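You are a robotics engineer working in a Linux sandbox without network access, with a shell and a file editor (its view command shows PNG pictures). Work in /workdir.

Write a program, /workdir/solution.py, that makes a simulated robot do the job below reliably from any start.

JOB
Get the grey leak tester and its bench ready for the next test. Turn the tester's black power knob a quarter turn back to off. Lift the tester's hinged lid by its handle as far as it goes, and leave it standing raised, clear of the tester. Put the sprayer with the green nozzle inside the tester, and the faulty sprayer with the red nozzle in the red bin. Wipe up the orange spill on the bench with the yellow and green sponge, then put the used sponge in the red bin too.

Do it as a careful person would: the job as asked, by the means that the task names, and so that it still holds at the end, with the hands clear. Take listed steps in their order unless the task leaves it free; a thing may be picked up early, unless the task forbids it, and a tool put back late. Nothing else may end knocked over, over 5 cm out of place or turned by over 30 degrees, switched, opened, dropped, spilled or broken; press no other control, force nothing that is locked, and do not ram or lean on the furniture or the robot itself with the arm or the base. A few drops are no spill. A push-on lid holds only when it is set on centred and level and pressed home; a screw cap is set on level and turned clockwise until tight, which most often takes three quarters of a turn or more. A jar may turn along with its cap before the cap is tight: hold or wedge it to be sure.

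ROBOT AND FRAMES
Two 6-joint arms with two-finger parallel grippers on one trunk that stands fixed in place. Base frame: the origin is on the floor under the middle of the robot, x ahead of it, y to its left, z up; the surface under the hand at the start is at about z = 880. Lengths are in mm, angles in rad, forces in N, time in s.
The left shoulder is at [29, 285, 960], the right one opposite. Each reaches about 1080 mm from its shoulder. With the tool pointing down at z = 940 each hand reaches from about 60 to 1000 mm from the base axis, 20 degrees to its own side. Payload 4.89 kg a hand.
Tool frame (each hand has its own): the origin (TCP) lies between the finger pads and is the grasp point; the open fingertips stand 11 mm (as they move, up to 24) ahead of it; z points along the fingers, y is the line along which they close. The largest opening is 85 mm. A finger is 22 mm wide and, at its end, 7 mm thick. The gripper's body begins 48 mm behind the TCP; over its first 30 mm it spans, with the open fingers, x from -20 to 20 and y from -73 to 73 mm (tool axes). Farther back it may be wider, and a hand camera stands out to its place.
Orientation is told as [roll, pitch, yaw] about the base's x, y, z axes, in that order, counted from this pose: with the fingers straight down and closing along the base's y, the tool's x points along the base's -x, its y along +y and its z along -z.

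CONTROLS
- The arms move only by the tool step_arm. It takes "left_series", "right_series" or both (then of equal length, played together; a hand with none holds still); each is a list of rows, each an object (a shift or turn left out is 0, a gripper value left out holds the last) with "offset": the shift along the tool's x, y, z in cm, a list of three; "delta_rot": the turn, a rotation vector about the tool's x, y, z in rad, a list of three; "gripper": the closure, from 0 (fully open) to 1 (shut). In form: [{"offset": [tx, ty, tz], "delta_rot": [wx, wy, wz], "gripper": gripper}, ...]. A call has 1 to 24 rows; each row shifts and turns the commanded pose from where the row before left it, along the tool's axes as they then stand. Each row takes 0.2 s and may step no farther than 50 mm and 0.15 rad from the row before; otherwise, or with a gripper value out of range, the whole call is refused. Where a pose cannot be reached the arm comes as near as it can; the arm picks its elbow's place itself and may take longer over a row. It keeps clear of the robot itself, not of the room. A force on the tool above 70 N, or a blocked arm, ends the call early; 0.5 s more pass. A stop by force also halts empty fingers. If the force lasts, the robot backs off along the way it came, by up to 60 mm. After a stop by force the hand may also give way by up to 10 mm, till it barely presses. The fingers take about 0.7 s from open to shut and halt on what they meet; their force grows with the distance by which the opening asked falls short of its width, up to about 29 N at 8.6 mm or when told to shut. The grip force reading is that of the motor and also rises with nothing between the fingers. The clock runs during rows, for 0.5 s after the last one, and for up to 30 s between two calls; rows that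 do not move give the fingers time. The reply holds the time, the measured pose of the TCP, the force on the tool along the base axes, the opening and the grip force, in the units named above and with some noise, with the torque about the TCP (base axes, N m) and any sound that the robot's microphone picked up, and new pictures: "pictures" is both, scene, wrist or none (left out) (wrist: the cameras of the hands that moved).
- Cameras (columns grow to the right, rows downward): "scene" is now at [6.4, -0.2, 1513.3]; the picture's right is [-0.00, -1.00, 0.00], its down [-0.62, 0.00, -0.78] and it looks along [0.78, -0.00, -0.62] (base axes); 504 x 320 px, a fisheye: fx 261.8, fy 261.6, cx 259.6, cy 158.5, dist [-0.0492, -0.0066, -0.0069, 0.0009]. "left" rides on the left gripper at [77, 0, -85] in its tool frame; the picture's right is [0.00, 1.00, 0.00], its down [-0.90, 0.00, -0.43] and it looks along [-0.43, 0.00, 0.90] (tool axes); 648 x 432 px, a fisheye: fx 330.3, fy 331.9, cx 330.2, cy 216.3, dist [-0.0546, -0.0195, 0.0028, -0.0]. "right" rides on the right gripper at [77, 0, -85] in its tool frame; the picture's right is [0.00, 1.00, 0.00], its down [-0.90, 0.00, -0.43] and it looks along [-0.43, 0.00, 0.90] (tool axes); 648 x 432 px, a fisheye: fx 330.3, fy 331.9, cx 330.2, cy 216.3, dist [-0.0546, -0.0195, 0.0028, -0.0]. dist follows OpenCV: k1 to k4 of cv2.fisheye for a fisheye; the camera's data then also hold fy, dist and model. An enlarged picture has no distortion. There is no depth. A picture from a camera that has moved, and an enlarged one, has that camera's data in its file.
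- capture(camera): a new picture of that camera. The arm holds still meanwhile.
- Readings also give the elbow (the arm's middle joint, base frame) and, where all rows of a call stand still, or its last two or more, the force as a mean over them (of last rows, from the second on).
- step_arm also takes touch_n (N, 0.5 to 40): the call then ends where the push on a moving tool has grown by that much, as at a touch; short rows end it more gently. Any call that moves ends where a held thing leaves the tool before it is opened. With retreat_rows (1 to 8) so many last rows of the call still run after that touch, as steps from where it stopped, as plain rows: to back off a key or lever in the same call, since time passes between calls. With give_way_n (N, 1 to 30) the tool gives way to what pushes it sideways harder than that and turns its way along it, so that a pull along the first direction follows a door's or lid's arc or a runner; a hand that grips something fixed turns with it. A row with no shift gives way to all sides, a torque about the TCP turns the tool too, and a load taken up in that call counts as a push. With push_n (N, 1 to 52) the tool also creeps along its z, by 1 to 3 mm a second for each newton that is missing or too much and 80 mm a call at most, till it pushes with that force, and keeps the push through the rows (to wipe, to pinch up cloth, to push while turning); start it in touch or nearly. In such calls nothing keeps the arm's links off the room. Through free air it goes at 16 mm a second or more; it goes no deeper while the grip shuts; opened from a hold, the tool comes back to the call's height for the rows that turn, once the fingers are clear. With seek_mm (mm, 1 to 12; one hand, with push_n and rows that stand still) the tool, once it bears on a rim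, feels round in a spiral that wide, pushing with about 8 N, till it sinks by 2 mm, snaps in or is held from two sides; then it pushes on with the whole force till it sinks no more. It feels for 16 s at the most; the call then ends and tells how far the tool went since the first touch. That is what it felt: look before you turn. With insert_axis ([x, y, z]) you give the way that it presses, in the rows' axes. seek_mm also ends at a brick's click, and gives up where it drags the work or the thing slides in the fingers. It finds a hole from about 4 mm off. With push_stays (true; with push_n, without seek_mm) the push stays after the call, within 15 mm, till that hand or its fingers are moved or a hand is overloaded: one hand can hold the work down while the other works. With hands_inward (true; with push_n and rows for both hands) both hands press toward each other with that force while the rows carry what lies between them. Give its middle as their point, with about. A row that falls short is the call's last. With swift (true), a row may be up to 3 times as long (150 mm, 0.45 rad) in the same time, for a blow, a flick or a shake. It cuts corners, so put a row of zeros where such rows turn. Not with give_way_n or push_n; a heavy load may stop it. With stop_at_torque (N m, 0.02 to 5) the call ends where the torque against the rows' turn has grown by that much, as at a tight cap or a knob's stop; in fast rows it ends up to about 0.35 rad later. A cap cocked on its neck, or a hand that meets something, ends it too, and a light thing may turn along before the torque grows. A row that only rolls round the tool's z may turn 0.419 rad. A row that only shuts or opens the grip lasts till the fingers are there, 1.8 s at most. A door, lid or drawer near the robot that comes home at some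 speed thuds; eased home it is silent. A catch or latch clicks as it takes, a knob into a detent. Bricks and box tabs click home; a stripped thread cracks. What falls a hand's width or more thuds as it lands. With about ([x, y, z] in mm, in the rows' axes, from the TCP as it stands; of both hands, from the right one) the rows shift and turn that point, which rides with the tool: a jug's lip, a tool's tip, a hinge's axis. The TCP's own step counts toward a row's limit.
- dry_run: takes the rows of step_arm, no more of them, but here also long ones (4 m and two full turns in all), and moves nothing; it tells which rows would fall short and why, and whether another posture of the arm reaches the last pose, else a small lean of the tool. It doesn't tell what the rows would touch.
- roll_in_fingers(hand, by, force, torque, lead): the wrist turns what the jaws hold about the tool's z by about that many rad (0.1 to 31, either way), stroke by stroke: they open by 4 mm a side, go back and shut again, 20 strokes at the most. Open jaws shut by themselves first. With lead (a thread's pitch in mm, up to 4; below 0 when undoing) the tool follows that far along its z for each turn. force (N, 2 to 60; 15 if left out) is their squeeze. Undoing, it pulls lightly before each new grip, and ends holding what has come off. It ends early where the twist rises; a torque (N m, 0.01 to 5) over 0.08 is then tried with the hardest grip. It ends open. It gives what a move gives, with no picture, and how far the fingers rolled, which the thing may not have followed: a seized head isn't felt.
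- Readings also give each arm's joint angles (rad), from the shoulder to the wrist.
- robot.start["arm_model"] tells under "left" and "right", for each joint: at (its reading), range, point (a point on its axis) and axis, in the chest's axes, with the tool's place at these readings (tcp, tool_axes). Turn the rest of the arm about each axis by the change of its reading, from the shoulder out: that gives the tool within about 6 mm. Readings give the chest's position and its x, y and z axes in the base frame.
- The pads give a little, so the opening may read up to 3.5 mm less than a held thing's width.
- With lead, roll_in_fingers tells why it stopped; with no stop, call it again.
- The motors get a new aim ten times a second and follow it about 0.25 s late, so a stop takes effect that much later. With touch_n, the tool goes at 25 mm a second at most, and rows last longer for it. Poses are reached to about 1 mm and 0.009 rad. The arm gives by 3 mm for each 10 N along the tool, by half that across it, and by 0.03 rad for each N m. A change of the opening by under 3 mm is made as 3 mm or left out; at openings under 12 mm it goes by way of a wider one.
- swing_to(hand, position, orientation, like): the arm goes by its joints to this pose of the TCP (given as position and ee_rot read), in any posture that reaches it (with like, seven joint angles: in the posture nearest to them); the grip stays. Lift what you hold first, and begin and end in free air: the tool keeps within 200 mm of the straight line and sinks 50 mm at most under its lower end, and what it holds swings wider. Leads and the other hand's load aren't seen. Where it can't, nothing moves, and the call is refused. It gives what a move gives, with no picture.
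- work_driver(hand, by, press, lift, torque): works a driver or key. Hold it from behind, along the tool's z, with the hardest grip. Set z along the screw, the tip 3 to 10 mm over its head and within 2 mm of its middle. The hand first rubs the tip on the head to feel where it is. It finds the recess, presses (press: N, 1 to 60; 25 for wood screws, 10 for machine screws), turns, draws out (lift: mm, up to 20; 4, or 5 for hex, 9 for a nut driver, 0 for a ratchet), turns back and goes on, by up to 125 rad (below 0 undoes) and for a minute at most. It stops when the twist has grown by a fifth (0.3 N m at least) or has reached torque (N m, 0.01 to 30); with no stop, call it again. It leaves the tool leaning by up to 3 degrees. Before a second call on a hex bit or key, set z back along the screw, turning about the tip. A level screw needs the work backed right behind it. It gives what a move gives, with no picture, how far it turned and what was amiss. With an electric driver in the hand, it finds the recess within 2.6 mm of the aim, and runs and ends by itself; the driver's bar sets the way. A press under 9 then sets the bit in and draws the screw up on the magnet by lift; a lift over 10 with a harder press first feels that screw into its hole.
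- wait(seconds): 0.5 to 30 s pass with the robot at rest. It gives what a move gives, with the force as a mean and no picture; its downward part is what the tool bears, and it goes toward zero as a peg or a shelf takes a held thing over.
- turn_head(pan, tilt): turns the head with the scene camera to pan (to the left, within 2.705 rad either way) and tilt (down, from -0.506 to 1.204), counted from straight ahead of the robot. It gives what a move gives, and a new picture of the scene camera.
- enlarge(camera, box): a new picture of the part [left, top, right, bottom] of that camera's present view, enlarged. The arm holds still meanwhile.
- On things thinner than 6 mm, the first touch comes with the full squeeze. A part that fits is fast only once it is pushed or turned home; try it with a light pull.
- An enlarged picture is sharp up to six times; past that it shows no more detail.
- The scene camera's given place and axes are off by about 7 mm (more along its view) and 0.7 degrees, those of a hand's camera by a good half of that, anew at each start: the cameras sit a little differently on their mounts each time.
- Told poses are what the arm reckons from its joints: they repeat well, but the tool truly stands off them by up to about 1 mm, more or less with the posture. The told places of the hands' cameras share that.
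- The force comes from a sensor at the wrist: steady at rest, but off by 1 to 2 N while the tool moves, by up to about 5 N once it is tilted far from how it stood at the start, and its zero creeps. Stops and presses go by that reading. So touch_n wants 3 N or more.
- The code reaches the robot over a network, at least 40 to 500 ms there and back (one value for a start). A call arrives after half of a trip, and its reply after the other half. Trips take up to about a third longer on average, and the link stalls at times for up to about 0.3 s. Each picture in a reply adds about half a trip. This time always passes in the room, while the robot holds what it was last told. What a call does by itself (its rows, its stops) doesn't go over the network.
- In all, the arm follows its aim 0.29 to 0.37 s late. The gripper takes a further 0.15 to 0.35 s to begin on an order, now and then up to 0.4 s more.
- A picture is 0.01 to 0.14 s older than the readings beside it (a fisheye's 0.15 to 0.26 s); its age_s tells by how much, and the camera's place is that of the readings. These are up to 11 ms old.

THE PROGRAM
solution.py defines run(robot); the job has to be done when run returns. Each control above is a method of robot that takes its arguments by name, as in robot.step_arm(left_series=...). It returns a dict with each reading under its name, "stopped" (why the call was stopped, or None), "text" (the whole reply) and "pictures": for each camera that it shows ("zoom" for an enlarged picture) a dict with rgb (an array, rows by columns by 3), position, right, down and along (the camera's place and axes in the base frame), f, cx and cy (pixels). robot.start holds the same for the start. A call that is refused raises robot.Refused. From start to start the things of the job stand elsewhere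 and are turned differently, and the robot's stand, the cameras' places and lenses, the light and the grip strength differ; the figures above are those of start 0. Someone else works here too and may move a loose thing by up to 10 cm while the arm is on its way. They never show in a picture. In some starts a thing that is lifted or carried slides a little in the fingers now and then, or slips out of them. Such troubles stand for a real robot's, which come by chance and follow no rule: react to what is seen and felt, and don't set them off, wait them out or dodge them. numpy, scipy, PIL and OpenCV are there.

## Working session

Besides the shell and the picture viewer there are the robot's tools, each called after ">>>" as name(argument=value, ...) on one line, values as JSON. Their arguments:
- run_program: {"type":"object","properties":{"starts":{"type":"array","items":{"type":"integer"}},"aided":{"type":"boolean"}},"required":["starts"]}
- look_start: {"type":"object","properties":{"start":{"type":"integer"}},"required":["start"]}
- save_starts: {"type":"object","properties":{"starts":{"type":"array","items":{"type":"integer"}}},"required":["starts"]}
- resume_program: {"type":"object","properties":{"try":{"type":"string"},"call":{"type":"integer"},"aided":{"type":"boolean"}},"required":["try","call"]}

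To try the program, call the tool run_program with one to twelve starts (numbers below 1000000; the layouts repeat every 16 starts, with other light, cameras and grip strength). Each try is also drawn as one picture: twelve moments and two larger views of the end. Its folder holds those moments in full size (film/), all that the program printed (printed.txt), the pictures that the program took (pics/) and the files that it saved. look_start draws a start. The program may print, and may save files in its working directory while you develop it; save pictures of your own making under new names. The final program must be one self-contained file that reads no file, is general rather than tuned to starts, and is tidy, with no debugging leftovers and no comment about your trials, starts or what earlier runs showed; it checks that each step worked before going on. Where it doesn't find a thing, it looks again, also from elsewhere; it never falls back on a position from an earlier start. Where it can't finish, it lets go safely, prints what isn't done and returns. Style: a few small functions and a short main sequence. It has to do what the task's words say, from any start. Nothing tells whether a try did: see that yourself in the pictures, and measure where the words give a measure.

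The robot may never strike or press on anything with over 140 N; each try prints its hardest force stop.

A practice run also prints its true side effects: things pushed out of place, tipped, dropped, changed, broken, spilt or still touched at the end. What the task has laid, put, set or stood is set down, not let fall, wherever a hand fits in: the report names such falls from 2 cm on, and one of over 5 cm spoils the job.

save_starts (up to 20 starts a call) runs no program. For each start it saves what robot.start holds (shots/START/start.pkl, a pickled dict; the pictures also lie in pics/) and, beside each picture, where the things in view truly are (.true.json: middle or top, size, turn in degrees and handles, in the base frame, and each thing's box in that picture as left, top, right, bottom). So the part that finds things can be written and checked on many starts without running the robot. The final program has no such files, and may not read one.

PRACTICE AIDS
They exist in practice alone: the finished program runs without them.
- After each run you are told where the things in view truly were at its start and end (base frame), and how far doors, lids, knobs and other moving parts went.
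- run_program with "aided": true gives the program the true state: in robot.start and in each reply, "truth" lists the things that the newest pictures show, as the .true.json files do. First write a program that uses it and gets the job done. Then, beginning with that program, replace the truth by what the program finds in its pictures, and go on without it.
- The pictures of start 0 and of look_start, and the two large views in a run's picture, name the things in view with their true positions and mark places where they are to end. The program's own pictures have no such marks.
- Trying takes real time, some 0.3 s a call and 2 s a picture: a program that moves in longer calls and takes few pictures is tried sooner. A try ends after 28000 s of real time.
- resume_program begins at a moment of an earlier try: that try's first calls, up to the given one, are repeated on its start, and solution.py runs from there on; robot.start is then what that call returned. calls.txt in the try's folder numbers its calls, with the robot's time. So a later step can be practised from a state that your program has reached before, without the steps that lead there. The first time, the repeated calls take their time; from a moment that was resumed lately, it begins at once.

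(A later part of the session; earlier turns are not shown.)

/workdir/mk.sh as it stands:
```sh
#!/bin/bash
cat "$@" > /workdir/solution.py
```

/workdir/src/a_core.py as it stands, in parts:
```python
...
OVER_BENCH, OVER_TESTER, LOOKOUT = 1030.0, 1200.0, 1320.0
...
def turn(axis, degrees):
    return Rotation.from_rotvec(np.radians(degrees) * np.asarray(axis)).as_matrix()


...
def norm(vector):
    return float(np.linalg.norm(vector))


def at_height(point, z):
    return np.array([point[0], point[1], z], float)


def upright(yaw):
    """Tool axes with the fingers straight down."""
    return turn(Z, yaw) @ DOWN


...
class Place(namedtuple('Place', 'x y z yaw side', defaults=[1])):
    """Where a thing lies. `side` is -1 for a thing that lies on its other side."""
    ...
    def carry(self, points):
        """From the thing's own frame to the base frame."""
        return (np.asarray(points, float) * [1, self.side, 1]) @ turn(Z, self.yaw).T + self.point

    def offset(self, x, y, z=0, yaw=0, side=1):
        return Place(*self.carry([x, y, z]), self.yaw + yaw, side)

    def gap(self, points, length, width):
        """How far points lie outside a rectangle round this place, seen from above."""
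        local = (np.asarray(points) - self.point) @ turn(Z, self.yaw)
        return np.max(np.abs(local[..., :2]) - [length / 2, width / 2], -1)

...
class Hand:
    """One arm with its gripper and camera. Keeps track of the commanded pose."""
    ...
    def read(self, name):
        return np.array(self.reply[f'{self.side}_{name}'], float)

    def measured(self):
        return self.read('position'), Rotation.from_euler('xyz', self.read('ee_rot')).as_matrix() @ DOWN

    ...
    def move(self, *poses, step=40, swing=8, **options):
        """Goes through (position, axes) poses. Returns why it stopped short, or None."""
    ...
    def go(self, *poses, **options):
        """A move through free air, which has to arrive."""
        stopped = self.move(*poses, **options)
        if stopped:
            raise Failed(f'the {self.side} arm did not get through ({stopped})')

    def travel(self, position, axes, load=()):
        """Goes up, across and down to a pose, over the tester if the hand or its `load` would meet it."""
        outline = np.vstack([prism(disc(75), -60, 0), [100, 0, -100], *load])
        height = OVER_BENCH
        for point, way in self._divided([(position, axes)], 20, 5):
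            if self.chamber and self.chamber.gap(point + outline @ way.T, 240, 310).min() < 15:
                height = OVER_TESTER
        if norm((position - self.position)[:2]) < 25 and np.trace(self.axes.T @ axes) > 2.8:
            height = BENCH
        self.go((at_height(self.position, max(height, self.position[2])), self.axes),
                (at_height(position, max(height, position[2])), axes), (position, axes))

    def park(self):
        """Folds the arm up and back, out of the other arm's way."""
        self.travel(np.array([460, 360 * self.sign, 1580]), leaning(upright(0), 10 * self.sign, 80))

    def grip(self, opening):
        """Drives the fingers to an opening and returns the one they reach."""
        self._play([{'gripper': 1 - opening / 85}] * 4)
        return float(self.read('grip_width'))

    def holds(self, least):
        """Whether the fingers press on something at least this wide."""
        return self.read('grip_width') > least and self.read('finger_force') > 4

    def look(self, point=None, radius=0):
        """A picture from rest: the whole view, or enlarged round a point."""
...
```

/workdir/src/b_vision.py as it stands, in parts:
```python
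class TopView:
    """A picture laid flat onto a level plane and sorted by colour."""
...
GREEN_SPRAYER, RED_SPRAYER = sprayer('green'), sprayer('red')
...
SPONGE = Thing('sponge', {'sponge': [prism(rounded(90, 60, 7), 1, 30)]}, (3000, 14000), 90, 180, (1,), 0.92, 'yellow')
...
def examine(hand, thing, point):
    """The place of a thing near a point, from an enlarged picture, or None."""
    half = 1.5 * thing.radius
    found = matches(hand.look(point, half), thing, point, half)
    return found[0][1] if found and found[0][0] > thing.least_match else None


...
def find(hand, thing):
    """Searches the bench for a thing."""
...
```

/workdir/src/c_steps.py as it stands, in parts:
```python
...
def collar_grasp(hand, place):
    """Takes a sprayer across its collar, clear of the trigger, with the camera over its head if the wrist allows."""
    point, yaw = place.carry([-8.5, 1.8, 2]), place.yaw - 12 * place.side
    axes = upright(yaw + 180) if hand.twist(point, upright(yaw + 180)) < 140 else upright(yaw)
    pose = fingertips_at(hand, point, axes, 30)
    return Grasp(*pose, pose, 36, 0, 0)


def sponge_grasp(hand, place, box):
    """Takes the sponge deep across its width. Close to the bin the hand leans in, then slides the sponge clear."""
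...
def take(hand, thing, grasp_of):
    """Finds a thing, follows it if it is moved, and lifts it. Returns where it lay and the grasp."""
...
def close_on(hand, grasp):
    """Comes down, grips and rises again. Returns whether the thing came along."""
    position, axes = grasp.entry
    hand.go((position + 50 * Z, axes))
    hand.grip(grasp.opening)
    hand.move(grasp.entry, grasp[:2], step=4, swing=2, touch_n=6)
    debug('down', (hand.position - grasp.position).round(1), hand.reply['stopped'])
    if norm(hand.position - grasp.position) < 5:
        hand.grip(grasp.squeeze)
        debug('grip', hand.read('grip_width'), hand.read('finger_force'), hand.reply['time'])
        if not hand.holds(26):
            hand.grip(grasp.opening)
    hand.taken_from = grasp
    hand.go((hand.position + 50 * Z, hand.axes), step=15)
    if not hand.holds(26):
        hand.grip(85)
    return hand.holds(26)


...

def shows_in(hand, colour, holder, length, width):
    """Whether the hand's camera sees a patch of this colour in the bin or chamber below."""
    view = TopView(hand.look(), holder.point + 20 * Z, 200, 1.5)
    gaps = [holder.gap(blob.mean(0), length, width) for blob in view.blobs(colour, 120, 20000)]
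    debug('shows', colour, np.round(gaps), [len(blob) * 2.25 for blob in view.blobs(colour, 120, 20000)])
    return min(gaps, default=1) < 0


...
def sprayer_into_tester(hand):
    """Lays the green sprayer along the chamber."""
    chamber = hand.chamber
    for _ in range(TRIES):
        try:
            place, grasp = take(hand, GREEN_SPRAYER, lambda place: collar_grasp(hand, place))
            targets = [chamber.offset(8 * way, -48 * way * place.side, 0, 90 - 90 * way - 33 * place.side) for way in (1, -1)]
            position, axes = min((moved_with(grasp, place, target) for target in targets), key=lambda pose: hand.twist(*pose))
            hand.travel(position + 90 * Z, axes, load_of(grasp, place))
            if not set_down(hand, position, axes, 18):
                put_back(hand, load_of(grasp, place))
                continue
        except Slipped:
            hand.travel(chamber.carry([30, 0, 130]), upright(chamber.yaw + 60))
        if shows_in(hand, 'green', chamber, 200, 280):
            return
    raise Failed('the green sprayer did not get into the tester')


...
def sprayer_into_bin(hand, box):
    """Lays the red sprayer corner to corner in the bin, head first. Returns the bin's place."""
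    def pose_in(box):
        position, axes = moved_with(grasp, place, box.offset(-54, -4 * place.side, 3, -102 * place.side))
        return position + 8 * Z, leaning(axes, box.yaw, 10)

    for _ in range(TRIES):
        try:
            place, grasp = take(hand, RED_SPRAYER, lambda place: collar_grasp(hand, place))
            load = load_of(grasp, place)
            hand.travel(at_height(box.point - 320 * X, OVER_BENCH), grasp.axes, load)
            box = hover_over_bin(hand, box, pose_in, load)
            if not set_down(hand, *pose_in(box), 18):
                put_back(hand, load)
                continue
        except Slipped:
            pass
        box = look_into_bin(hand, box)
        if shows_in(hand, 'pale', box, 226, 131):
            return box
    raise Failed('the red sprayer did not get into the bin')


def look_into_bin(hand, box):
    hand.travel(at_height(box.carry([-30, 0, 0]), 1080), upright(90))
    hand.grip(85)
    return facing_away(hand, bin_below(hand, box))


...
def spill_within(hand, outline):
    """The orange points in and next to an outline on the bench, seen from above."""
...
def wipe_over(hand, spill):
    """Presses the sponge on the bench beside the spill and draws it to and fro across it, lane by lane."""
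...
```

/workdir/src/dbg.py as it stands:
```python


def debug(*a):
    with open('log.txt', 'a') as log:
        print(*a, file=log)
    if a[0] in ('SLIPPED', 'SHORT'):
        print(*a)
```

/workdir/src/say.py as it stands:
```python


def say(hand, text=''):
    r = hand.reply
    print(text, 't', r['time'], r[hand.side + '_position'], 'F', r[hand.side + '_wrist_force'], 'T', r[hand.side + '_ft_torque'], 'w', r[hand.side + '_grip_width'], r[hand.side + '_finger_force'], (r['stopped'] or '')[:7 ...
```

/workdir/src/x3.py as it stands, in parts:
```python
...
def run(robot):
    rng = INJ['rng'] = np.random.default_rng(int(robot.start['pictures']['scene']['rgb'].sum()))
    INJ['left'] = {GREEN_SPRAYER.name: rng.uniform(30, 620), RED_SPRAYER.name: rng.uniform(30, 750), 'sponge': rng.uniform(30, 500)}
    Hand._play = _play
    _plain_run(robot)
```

View /tmp/t.png

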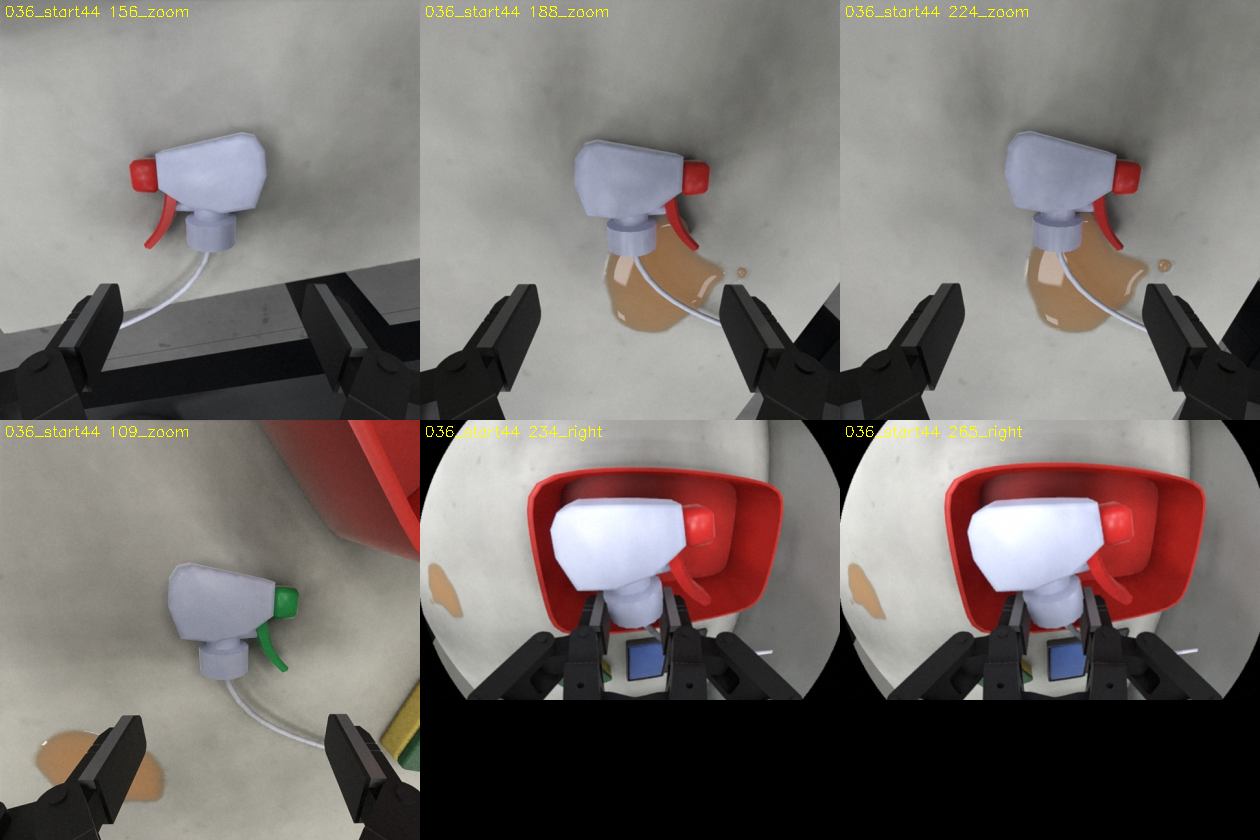

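```bash
cd /workdir && ls runs/036_start21/pics | grep png | tr '\n' ' '; echo; sed -n '/INJECT drop/,$p' runs/036_start21/log.txt | grep -v "^calib" | cut -c1-130 | head -40;  for s in 18 19; do sed -n '/INJECT drop.*red/,/shows pale \[-/p' runs/036_start$s/log.txt | cut -c1-130; done; ls runs/035_start800012/pics | grep png | tr '\n' ' '
```

```text
000_left.png 000_right.png 000_scene.png 002_left.png 004_right.png 009_left.png 011_zoom.png 015_left.png 018_left.png 022_left.png 026_zoom.png 043_zoom.png 070_left.png 072_zoom.png 076_zoom.png 079_zoom.png 093_left.png 098_left.png 100_zoom.png 104_zoom.png 107_zoom.png 123_left.png 128_right.png 131_right.png 134_right.png 138_right.png 140_zoom.png 144_right.png 146_zoom.png 151_zoom.png 154_zoom.png 168_right.png 170_right.png 174_right.png 176_zoom.png 180_zoom.png 183_zoom.png 195_right.png 198_right.png 215_right.png 217_zoom.png 222_zoom.png 233_right.png 244_right.png 246_right.png 249_right.png 252_zoom.png 256_right.png 259_zoom.png 262_zoom.png 265_right.png 267_zoom.png 270_zoom.png 273_zoom.png 297_zoom.png 300_right.png 308_right.png 312_right.png 314_right.png 
INJECT drop sprayer with the green nozzle [ 446.   56. 1200.]
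shows green [] []
match sprayer with the green nozzle 650 [0.9, 0.52, 0.4] [585.1, -325.2, 880.0, 123.3, 1.0]
match sprayer with the green nozzle 112.5 [0.9] [585.0, -324.7, 880.0, 122.2, 1.0]
match sprayer with the green nozzle 112.5 [0.94, 0.69] [593.5, -322.2, 880.0, 122.4, 1.0]
match sprayer with the green nozzle 112.5 [0.93, 0.69] [593.6, -322.2, 880.0, 122.4, 1.0]
down [0. 0. 0.] None
grip 30.7 43.3 168.9
lower [-0.4 -0.8 -0. ] [ 0.3 -0.3  0.5] [-0.02  0.    0.  ] 30.7
shows green [-49.] [605.25]
match red bin 650 [0.99] [829.7, -101.0, 880.0, -0.5, 1.0]
match red bin 285.0 [0.99] [829.9, -98.8, 880.0, 0.0, 1.0]
INJECT stale red bin [-71.  40.   0.]
match sprayer with the red nozzle 650 [0.59] [403.6, 319.9, 880.0, 0.4, 1.0]
match sprayer with the red nozzle 112.5 [0.83, 0.73] [404.3, 324.7, 880.0, 0.2, 1.0]
INJECT stale sprayer with the red nozzle [-34.  29.   0.]
match sprayer with the red nozzle 112.5 [0.94] [406.6, 319.8, 880.0, 0.5, 1.0]
match sprayer with the red nozzle 112.5 [0.94, 0.68] [406.3, 319.9, 880.0, 0.2, 1.0]
down [0. 0. 0.] None
grip 30.4 42.2 237.1
INJECT drop sprayer with the red nozzle [ 406.  246. 1030.]
bin below 0.99 [ 832.9 -103.4  880.     0.     1. ]
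shows pale [74.] [1183.5]
match sprayer with the red nozzle 650 [0.75] [403.5, 136.6, 880.0, -160.0, 1.0]
match sprayer with the red nozzle 112.5 [0.75] [410.5, 136.8, 880.0, -167.8, 1.0]
match sprayer with the red nozzle 112.5 [0.93] [360.4, 119.7, 880.0, 14.9, -1.0]
match sprayer with the red nozzle 112.5 [0.91] [359.3, 119.1, 880.0, 14.5, -1.0]
down [0. 0. 0.] None
grip 32.3 42.9 284.3
bin below 0.96 [836.3 -97.4 880.    0.    1. ]
bin below 0.95 [837.1 -96.6 880.    0.    1. ]
lower [ 1.1  0.  22.2] [-0.2 -0.5  0.4] [-0.01 -0.27  0.03] 31.7
lower [ 0.8 -0.1 21.4] [-0.1 -0.2  0.5] [-0.08 -0.31  0.01] 31.7
lower [-0.1  0.5  8. ] [-1.3  0.1  0.6] [ 0.06 -0.19  0.03] 29.0
lower [-0.1  0.5  8. ] [-0.7 -0.1  1.1] [ 0.06 -0.11  0.02] 29.0
match sprayer with the red nozzle 650 [0.77] [408.8, 123.3, 880.0, -178.4, 1.0]
match sprayer with the red nozzle 112.5 [0.91] [363.4, 124.5, 880.0, -5.5, -1.0]
match sprayer with the red nozzle 112.5 [0.94, 0.68] [365.4, 120.2, 880.0, -4.5, -1.0]
down [0. 0. 0.] None
grip 33.3 42.9 360.6
INJECT drop sprayer with the red nozzle [ 406.   68. 1031.]
bin below 0.98 [ 736.8 -102.8  880.    -0.     1. ]
shows pale [] []
match sprayer with the red nozzle 650 [0.93] [363.3, 16.2, 880.0, -60.0, -1.0]
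match sprayer with the red nozzle 112.5 [0.94] [363.1, 17.2, 880.0, -58.9, -1.0]
match sprayer with the red nozzle 112.5 [0.94] [362.6, 16.1, 880.0, -58.9, -1.0]
down [0. 0. 0.] None
grip 33.6 22.7 241.8
bin below 0.95 [742.8 -97.7 880.   -0.    1. ]
bin below 0.95 [737.7 -99.4 880.   -0.    1. ]
lower [ 0.7 -0.8 24.7] [-0.7  0.2 -0.5] [-0.03 -0.14  0.01] 33.2
lower [ 0.9 -0.1 21. ] [-0.3  0.5 -0.9] [-0.08 -0.05  0.  ] 32.9
lower [-0.5  0.2  0.6] [ 0.5 -0.1  1.2] [0.01 0.09 0.03] 31.9
match sprayer with the red nozzle 650 [0.94] [362.9, 13.7, 880.0, -75.5, -1.0]
match sprayer with the red nozzle 112.5 [0.94] [362.0, 15.6, 880.0, -73.3, -1.0]
match sprayer with the red nozzle 112.5 [0.94, 0.71] [361.6, 14.9, 880.0, -73.5, -1.0]
down [0. 0. 0.] None
grip 33.2 22.5 309.0
bin below 0.93 [741.9 -99.4 880.   -0.    1. ]
lower [-1.5  1.1 -2. ] [-0.3  1.2  0.1] [0.01 0.13 0.05] 33.2
bin below 0.97 [ 735.1 -107.9  880.    -3.2    1. ]
shows pale [-21.] [2817.0]
INJECT drop sprayer with the red nozzle [ 579.  -77. 1030.]
bin below 0.99 [ 936.2 -150.5  880.    -0.     1. ]
shows pale [] []
match sprayer with the red nozzle 650 [0.76] [553.8, -169.0, 880.0, 136.7, 1.0]
match sprayer with the red nozzle 112.5 [0.74] [555.8, -168.3, 880.0, 136.7, 1.0]
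match sprayer with the red nozzle 112.5 [0.93] [519.9, -133.5, 880.0, -50.0, -1.0]
match sprayer with the red nozzle 112.5 [0.94] [520.1, -134.1, 880.0, -50.0, -1.0]
down [0.6 0.4 9.7] stopped in row 13 (right hand): the force on the tool changed by as much as was asked; the commanded pose now l
match sprayer with the red nozzle 112.5 [0.94] [521.1, -136.3, 880.0, -53.8, -1.0]
down [0.6 0.3 9.8] stopped in row 13 (right hand): the force on the tool changed by as much as was asked; the commanded pose now l
match sprayer with the red nozzle 112.5 [0.94] [521.6, -137.8, 880.0, -57.1, -1.0]
down [0.6 0.2 9.9] stopped in row 13 (right hand): the force on the tool changed by as much as was asked; the commanded pose now l
match sprayer with the red nozzle 112.5 [0.94] [522.9, -138.3, 880.0, -56.0, -1.0]
down [ 0.1  0.6 10.1] stopped in row 13 (right hand): the force on the tool changed by as much as was asked; the commanded pose no
match sprayer with the red nozzle 112.5 [0.94] [521.8, -142.0, 880.0, -60.0, -1.0]
down [0. 0. 0.] None
grip 33.5 31.6 327.1
bin below 0.96 [ 934.5 -149.7  880.    -0.     1. ]
lower [ 1.3 -1.   3.5] [ 0.2 -0.5 -0.3] [0.07 0.   0.02] 33.5
bin below 0.97 [ 934.5 -153.9  880.    -1.1    1. ]
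shows pale [-25.] [2898.0]
000_left.png 000_right.png 000_scene.png 002_left.png 004_right.png 009_left.png 011_zoom.png 015_left.png 018_left.png 022_left.png 026_zoom.png 042_zoom.png 069_left.png 071_zoom.png 075_zoom.png 090_left.png 095_right.png 099_right.png 102_right.png 105_right.png 107_zoom.png 112_right.png 114_zoom.png 118_zoom.png 129_right.png 139_right.png 141_right.png 145_right.png 148_zoom.png 152_right.png 155_zoom.png 157_zoom.png 159_zoom.png 162_right.png 164_zoom.png 168_zoom.png 171_zoom.png 189_zoom.png 192_right.png 200_right.png 204_right.png 206_right.png 
```

```bash
cd /workdir && python - <<'EOF'
import cv2, numpy as np
fs=['runs/035_start800012/pics/129_right.png','runs/036_start44/pics/234_right.png','runs/036_start21/pics/195_right.png','runs/036_start21/pics/233_right.png']
ims=[cv2.resize(cv2.imread(f)[90:400,170:490],None,fx=1.6,fy=1.6,interpolation=cv2.INTER_CUBIC) for f in fs]
cv2.imwrite('/tmp/t.png',np.vstack([np.hstack(ims[:2]),np.hstack(ims[2:])]))
EOF
grep -n "" runs/036_start44/calls.txt | sed -n '180,200p'
```

```text
180:180 352.3 s step_arm
181:181 353.9 s step_arm
182:182 356.3 s step_arm
183:183 358.3 s step_arm
184:184 359.5 s wait
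185:185 359.7 s enlarge
186:186 361.8 s step_arm
187:187 364.2 s step_arm
188:188 367.8 s step_arm
189:189 370.0 s step_arm
190:190 371.6 s step_arm
191:191 373.6 s step_arm
192:192 379.2 s step_arm
193:193 380.4 s wait
194:194 380.6 s capture
195:195 386.4 s step_arm
196:196 387.6 s step_arm
197:197 388.8 s step_arm
198:198 391.0 s step_arm
199:199 396.8 s step_arm
200:200 397.8 s step_arm
```

View /tmp/t.png

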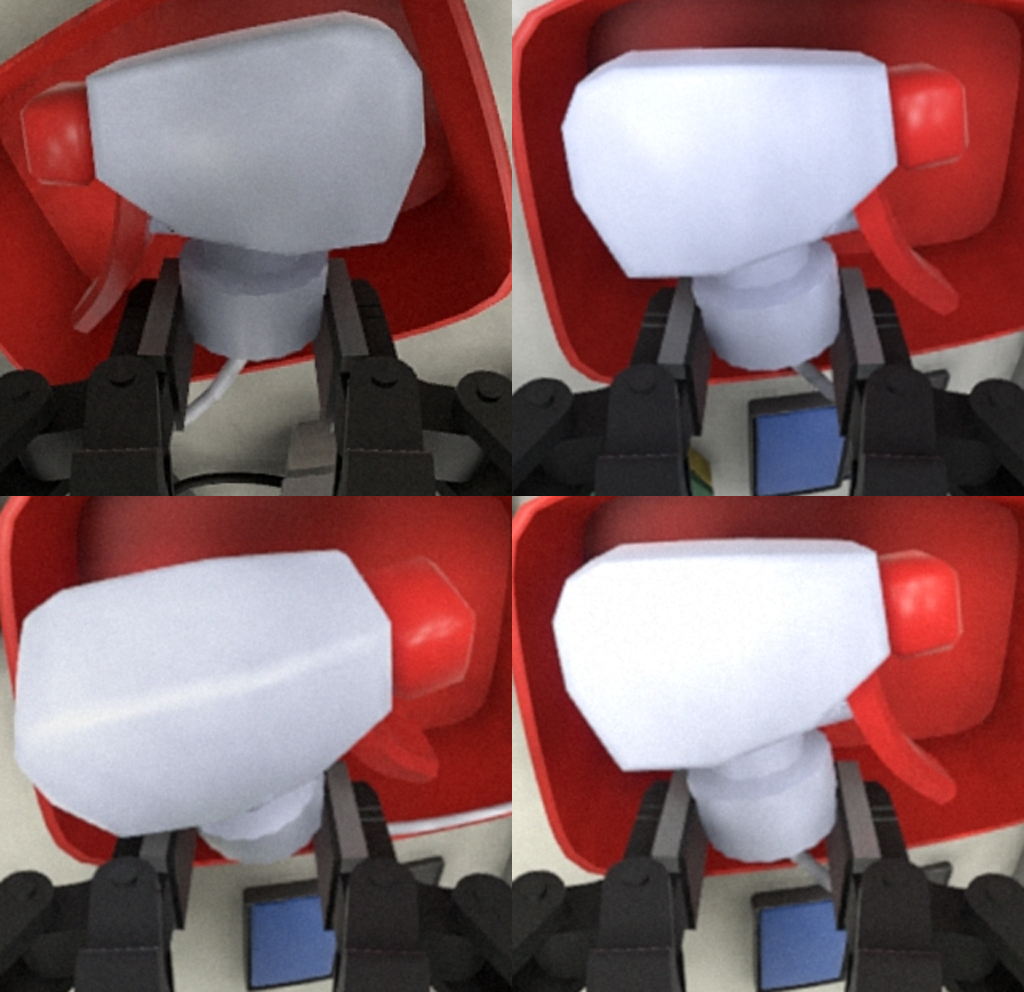

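```bash
cd /workdir && awk '$2>262 && $2<300' runs/036_start44/calls.txt | tr '\n' ';'; cat > src/x2.py <<'EOF'


def run(robot):
    hand = Hand(robot, 'right')
    hand.camera_shift = np.array([1.27, -0.3, 2.08])
    hand.chamber = Place(808, 170, 932, 0)
    hand.grip(85)
    place = find(hand, RED_SPRAYER)
    for dx, dy, dz, dyaw, opening in [(0, 0, 0, 0, 36), (-3, 0, 0, 0, 40), (2, 0, 0, 0, 36), (0, 0, 6, 0, 36), (0, 0, 0, -12, 38), (-3, 0, 0, 12, 38)]:
        for _ in range(2):
            grasp = collar_grasp(hand, place)
            hand.travel(grasp.position + 55 * Z, grasp.axes)
            place = examine(hand, RED_SPRAYER, place.point)
        grasp = collar_grasp(hand, place.offset(dx, dy * place.side, dz, side=place.side))
        axes = turn(Z, -dyaw * place.side) @ grasp.axes
        hand.go((grasp.position + 50 * Z, axes))
        hand.grip(opening)
        hand.move((grasp.position, axes), step=4, touch_n=6)
        say(hand, f'{dx, dy, dz, dyaw} {np.round(place, 1)} down {(hand.position - grasp.position).round(1)}')
        hand.look()
        hand.grip(0)
        say(hand, '   grip')
        hand.look()
        hand.grip(opening)
        hand.go((grasp.position + 55 * Z, axes), step=10)
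        hand.grip(85)
EOF
./mk.sh src/a_core.py src/dbg.py src/b_vision.py src/c_steps.py src/say.py src/x2.py
```

```text
132 262.9 s step_arm;133 265.1 s step_arm;134 267.3 s step_arm;135 270.1 s step_arm;136 272.7 s step_arm;137 273.9 s wait;138 274.1 s capture;139 275.4 s wait;140 275.6 s capture;141 277.3 s step_arm;142 281.6 s step_arm;143 282.8 s wait;144 282.9 s capture;145 284.4 s wait;146 284.6 s enlarge;147 288.6 s step_arm;148 289.8 s wait;149 290.0 s enlarge;150 295.9 s step_arm;151 297.7 s step_arm;152 298.9 s wait;153 299.1 s enlarge;
```

>>> resume_program(try="036_start44", call=141, aided=true)

```text
start 44: the program ran to its end; ended at 445 s after 111 calls; force stops 0; side effects: stray red was dropped, not set down; sponge was laid on the spill, not wiped over it; red tipped sprayer was let fall 12 cm into its place; picture: runs/037_start44/film.png
truly, at the start (base frame, mm): tester power switch middle [648.0, 285.0, 944.0], turned to 90.0 degrees (shut 0.0, open 90.0); tester lid middle [805.0, 170.0, 1109.0], turned to -0.0 degrees (shut 0.0, open 100.0); green tipped sprayer middle [496.0, 11.0, 891.0], turned -95.0 degrees; red tipped sprayer middle [439.0, 275.0, 891.0], turned -90.0 degrees; red reject bin top [885.0, -200.0, 883.0], turned -90.0 degrees; sponge middle [765.0, -441.0, 896.0]
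truly, at the end (base frame, mm): tester power switch middle [648.0, 285.0, 944.0], turned to 0.0 degrees (shut 0.0, open 90.0); tester lid middle [941.0, 170.0, 1233.0], turned to 100.0 degrees (shut 0.0, open 100.0); green tipped sprayer middle [799.0, 178.0, 943.0], turned -76.0 degrees; red tipped sprayer middle [495.0, -312.0, 891.0], turned 12.0 degrees; red reject bin top [887.0, -201.0, 883.0], turned -89.0 degrees; sponge middle [765.0, -441.0, 896.0]; sprayer trigger middle [530.0, -338.0, 892.0], turned to -0.0 degrees (shut 0.0, open 20.0); red reject bin middle [887.0, -201.0, 920.0], turned -89.0 degrees; ink pad middle [920.0, -430.0, 888.0], turned -90.0 degrees; rubber stamp middle [720.0, -650.0, 918.0], turned -90.0 degrees; lot card middle [550.0, -700.0, 880.0], turned -90.0 degrees; top drawer middle [584.0, 66.0, 711.0], slid to 0.0 (shut 0.0, open 420.0)
truly, parts that move: tester power switch turns from 0 (shut) to 90 (open) degrees: 90 at the start, -0 to 90 on the way, 0 at the end; tester lid turns from 0 (shut) to 100 (open) degrees: -0 at the start, -0 to 100 on the way, 100 at the end; sprayer trigger turns from 0 (shut) to 20 (open) degrees: -0 at the start, -0 to -0 on the way, -0 at the end; sprayer trigger turns from 0 (shut) to 20 (open) degrees: -0 at the start, -0 to -0 on the way, -0 at the end; sprayer trigger turns from 0 (shut) to 20 (open) degrees: -0 at the start, -0 to -0 on the way, -0 at the end; test button slides from 0 (shut) to 4 (open) mm: -0 at the start, -0 to -0 on the way, -0 at the end; top drawer slides from 0 (shut) to 420 (open) mm: 0 at the start, 0 to 0 on the way, 0 at the end; middle drawer slides from 0 (shut) to 420 (open) mm: 0 at the start, 0 to 0 on the way, 0 at the end
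(0, 0, 0, 0) [ 559.6 -310.5  880.   -84.5   -1. ] down [0. 0. 0.] t 309.7 [557.4, -301.8, 905.9] F [0.2, 0.3, 0.5] T [-0.05, 0.04, 0.02] w 36.0 0.0 
   grip t 313.2 [557.4, -301.8, 906.2] F [0.5, 0.2, 0.9] T [-0.04, 0.1, 0.02] w 30.8 42.9 
(-3, 0, 0, 0) [ 558.7 -310.8  880.   -83.5   -1. ] down [0. 0. 0.] t 334.6 [555.1, -299.4, 905.2] F [0.5, 0.2, 1.0] T [-0.04, 0.08, 0.02] w 40.8 0.1 
   grip t 338.3 [555.2, -299.4, 905.5] F [0.3, 0.1, 1.3] T [-0.04, 0.08, 0.01] w 30.4 43.0 
(2, 0, 0, 0) [ 557.7 -311.2  880.   -82.4   -1. ] down [0. 0. 0.] t 359.5 [554.6, -305.6, 905.2] F [0.1, -0.1, 0.5] T [0.0, 0.03, 0.01] w 35.5 0.0 
   grip t 363.2 [554.6, -305.6, 905.4] F [0.5, -0.3, 1.0] T [0.02, 0.07, 0.01] w 31.2 42.7 
(0, 0, 6, 0) [ 555.9 -312.8  880.   -79.1   -1. ] down [0. 0. 0.] t 384.1 [552.4, -304.8, 911.7] F [0.1, 0.0, 0.8] T [0.02, 0.02, 0.0] w 36.4 0.1 
   grip t 387.6 [552.4, -304.9, 912.0] F [-0.1, 0.2, 1.2] T [-0.03, 0.02, 0.0] w 30.8 42.7 
(0, 0, 0, -12) [ 554.4 -313.4  880.   -77.5   -1. ] down [0. 0. 0.] t 408.6 [550.9, -305.8, 905.6] F [0.2, -0.1, 0.7] T [0.02, 0.04, 0.0] w 38.4 0.0 
   grip t 412.1 [550.9, -305.8, 905.7] F [0.4, -0.1, 0.3] T [-0.01, 0.06, 0.01] w 31.9 43.0 
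(-3, 0, 0, 12) [ 551.8 -314.9  880.   -77.5   -1. ] down [0. 0. 0.] t 433.5 [547.0, -304.2, 906.4] F [0.0, 0.2, 0.4] T [-0.06, 0.01, 0.01] w 38.4 0.1 
   grip t 437.2 [546.9, -304.2, 906.6] F [-0.3, 0.1, 0.5] T [-0.02, -0.01, 0.02] w 18.4 42.7
```

```bash
cd /workdir && python - <<'EOF'
import re
def sub(f, a, b):
    s=open(f).read(); assert s.count(a)==1, (f,a,s.count(a)); open(f,'w').write(s.replace(a,b))
A,C='src/a_core.py','src/c_steps.py'
sub(A,'''    def offset(self, x, y, z=0, yaw=0, side=1):
        return Place(*self.carry([x, y, z]), self.yaw + yaw, side)''','''    def offset(self, x, y, z=0, yaw=0):
        return Place(*self.carry([x, y, z]), self.yaw + yaw, self.side)''')
sub(A,'''"""Goes up, across and down to a pose, over the tester if the hand or its `load` would meet it."""''',
 '''"""Goes up, across and gently down to a pose, over the tester if the hand or its `load` would meet it."""''')
sub(A,'''                (at_height(position, max(height, position[2])), axes), (position, axes))
''','''                (at_height(position, max(height, position[2])), axes))
        if position[2] < height:
            self.go((position, axes), touch_n=15)
''')
sub(C,'''def shows_in(hand, colour, holder, length, width):
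    """Whether the hand's camera sees a patch of this colour in the bin or chamber below."""
    view = TopView(hand.look(), holder.point + 20 * Z, 200, 1.5)
    gaps = [holder.gap(blob.mean(0), length, width) for blob in view.blobs(colour, 120, 20000)]
    debug('shows', colour, np.round(gaps), [len(blob) * 2.25 for blob in view.blobs(colour, 120, 20000)])
    return min(gaps, default=1) < 0
''','''def shows_in(hand, colour, rim, length, width):
    """Whether the hand's camera sees a patch of this colour through the opening of the bin or chamber below."""
    blobs = TopView(hand.look(), rim.point, 170, 1).blobs(colour, 50, 20000)
    debug('shows', colour, [(int(rim.gap(blob.mean(0), length, width)), len(blob)) for blob in blobs])
    return any(rim.gap(blob.mean(0), length, width) < 0 for blob in blobs)
''')
sub(C,'''        try:
            place, grasp = take(hand, GREEN''','''        with suppress(Slipped):
            place, grasp = take(hand, GREEN''')
sub(C,'''        except Slipped:
            hand.travel(chamber.carry([30, 0, 130]), upright(chamber.yaw + 60))
        if shows_in(hand, 'green', chamber, 200, 280):''','''        hand.travel(at_height(chamber.carry(20 * X), OVER_TESTER), upright(chamber.yaw))
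        if shows_in(hand, 'green', chamber.offset(0, 0, 182), 200, 280):''')
sub(C,'''        try:
            place, grasp = take(hand, RED''','''        with suppress(Slipped):
            place, grasp = take(hand, RED''')
sub(C,'''        except Slipped:
            pass
        box = look_into_bin(hand, box)
        if shows_in(hand, 'pale', box, 226, 131):''','''        box = look_into_bin(hand, box)
        if shows_in(hand, 'pale', box.offset(0, 0, 80), 226, 131):''')
sub(C,'''        try:
            if not hand.holds(26):
                take(hand, SPONGE, lambda place: sponge_grasp(hand, place, box))
            wipe_over(hand, spill)
            spill = spill_within(hand, outline)
        except Slipped:
            continue
        if not len(spill):''','''        with suppress(Slipped):
            if not hand.holds(26):
                take(hand, SPONGE, lambda place: sponge_grasp(hand, place, box))
            wipe_over(hand, spill)
            spill = spill_within(hand, outline)
        if not len(spill):''')
sub(C,'''        try:
            if not hand.holds(26):
                take(hand, SPONGE, lambda place: sponge_grasp(hand, place, box))
            box = hover''','''        with suppress(Slipped):
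            if not hand.holds(26):
                take(hand, SPONGE, lambda place: sponge_grasp(hand, place, box))
            box = hover''')
sub(C,'''        except Slipped:
            pass
        box = look_into_bin(hand, box)
        if shows_in(hand, 'sponge', box, 226, 131):''','''        box = look_into_bin(hand, box)
        if shows_in(hand, 'sponge', box.offset(0, 0, 80), 226, 131):''')
EOF
cat > src/x2.py <<'EOF'


def run(robot):
    left, right = Hand(robot, 'left'), Hand(robot, 'right')
    left.park()
    right.chamber = left.chamber = Place(658, 270, 932, 0)
    for hand, spots in (right, [(305, 420), (235, 390), (225, 320), (370, 400), (405, 320), (225, 100)]), (left, [(260, 54), (280, -20), (356, -46), (456, 54), (440, -20)]):
        for x, y in spots:
            for yaw in (0, 60, -60, 150):
                grasp = collar_grasp(hand, Place(x, y, 880, yaw))
                try:
                    hand.travel(grasp.position + 75 * Z, grasp.axes)
                    print(hand.side, x, y, yaw, 'ok', round(norm(hand.read('position') - hand.position), 1), round(np.degrees(np.arccos(min(1, (np.trace(hand.measured()[1].T @ hand.axes) - 1) / 2))), 1), end=' | ')
                except Failed as e:
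                    print(hand.side, x, y, yaw, 'FAIL', e)
            print()
        hand.park()
EOF
./mk.sh src/a_core.py src/dbg.py src/b_vision.py src/c_steps.py src/say.py src/x2.py; python -m pyflakes solution.py
```

```text
python3.13: No module named pyflakes
```

>>> run_program(starts=[18], aided=true)

```text
start 18: the program ran to its end; ended at 328 s after 102 calls; force stops 0; side effects: tester lid was not taken as far as it goes; sponge was laid on the spill, not wiped over it; picture: runs/038_start18/film.png
truly, at the start (base frame, mm): tester power switch middle [498.0, 385.0, 944.0], turned to 90.0 degrees (shut 0.0, open 90.0); tester lid middle [655.0, 270.0, 1109.0], turned to -0.0 degrees (shut 0.0, open 100.0); green tipped sprayer middle [346.0, 111.0, 891.0], turned -95.0 degrees; tester chamber top [657.0, 270.0, 932.0], turned -90.0 degrees; red tipped sprayer middle [289.0, 375.0, 891.0], turned -90.0 degrees; red reject bin top [735.0, -100.0, 883.0], turned -90.0 degrees; sponge middle [504.0, -344.0, 896.0]
truly, at the end (base frame, mm): tester power switch middle [498.0, 385.0, 944.0], turned to 90.0 degrees (shut 0.0, open 90.0); tester lid middle [655.0, 270.0, 1109.0], turned to -0.0 degrees (shut 0.0, open 100.0); green tipped sprayer middle [346.0, 111.0, 891.0], turned -95.0 degrees; red tipped sprayer middle [289.0, 375.0, 891.0], turned -90.0 degrees; red reject bin top [735.0, -100.0, 883.0], turned -90.0 degrees; sponge middle [504.0, -344.0, 896.0]
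truly, parts that move: tester power switch turns from 0 (shut) to 90 (open) degrees: 90 at the start, 90 to 90 on the way, 90 at the end; tester lid turns from 0 (shut) to 100 (open) degrees: -0 at the start, -0 to -0 on the way, -0 at the end; sprayer trigger turns from 0 (shut) to 20 (open) degrees: -0 at the start, -0 to -0 on the way, -0 at the end; test button slides from 0 (shut) to 4 (open) mm: -0 at the start, -0 to -0 on the way, -0 at the end; sprayer trigger turns from 0 (shut) to 20 (open) degrees: -0 at the start, -0 to -0 on the way, -0 at the end; top drawer slides from 0 (shut) to 420 (open) mm: 0 at the start, 0 to 0 on the way, 0 at the end
right 305 420 0 ok 0.8 0.2 | right 305 420 60 ok 1.1 0.4 | right 305 420 -60 ok 1.0 0.3 | right 305 420 150 ok 1.3 0.2 | 
right 235 390 0 ok 2.1 0.1 | right 235 390 60 ok 1.8 0.2 | right 235 390 -60 ok 1.5 0.2 | right 235 390 150 ok 1.5 0.5 | 
right 225 320 0 ok 1.5 0.5 | right 225 320 60 ok 1.7 0.5 | right 225 320 -60 ok 8.2 0.1 | right 225 320 150 ok 8.6 0.4 | 
right 370 400 0 ok 8.2 0.6 | right 370 400 60 ok 7.7 0.5 | right 370 400 -60 ok 7.8 0.7 | right 370 400 150 ok 7.1 0.4 | 
right 405 320 0 ok 7.5 0.4 | right 405 320 60 ok 7.2 0.7 | right 405 320 -60 ok 7.3 0.6 | right 405 320 150 ok 6.6 0.5 | 
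right 225 100 0 ok 8.1 0.7 | right 225 100 60 ok 8.4 0.8 | right 225 100 -60 ok 8.6 0.5 | right 225 100 150 ok 8.1 1.0 | 
left 260 54 0 ok 0.8 0.3 | left 260 54 60 ok 0.7 0.1 | left 260 54 -60 ok 0.6 0.1 | left 260 54 150 ok 0.6 0.2 | 
left 280 -20 0 ok 0.7 0.2 | left 280 -20 60 ok 0.4 0.4 | left 280 -20 -60 ok 0.7 0.2 | left 280 -20 150 ok 0.6 0.2 | 
left 356 -46 0 ok 0.2 0.4 | left 356 -46 60 ok 0.6 0.3 | left 356 -46 -60 ok 0.2 0.1 | left 356 -46 150 ok 0.8 0.2 | 
left 456 54 0 ok 0.7 0.2 | left 456 54 60 ok 0.8 0.3 | left 456 54 -60 ok 0.5 0.2 | left 456 54 150 ok 0.9 0.2 | 
left 440 -20 0 ok 0.7 0.2 | left 440 -20 60 ok 0.8 0.2 | left 440 -20 -60 ok 1.3 0.2 | left 440 -20 150 ok 0.8 0.3 |
```

```bash
cd /workdir && python - <<'EOF'
s=open('src/x3.py').read()
s=s.replace("rng.uniform(30, 620), RED_SPRAYER.name: rng.uniform(30, 750), 'sponge': rng.uniform(30, 500)","rng.uniform(20, 250) if rng.random() < 0.7 else rng.uniform(500, 650), RED_SPRAYER.name: rng.uniform(30, 750), 'sponge': rng.uniform(30, 1100)")
open('src/x3.py','w').write(s)
EOF
./mk.sh src/a_core.py src/dbg.py src/b_vision.py src/c_steps.py src/x3.py && python -c "import solution"
```

```text
(no output)
```

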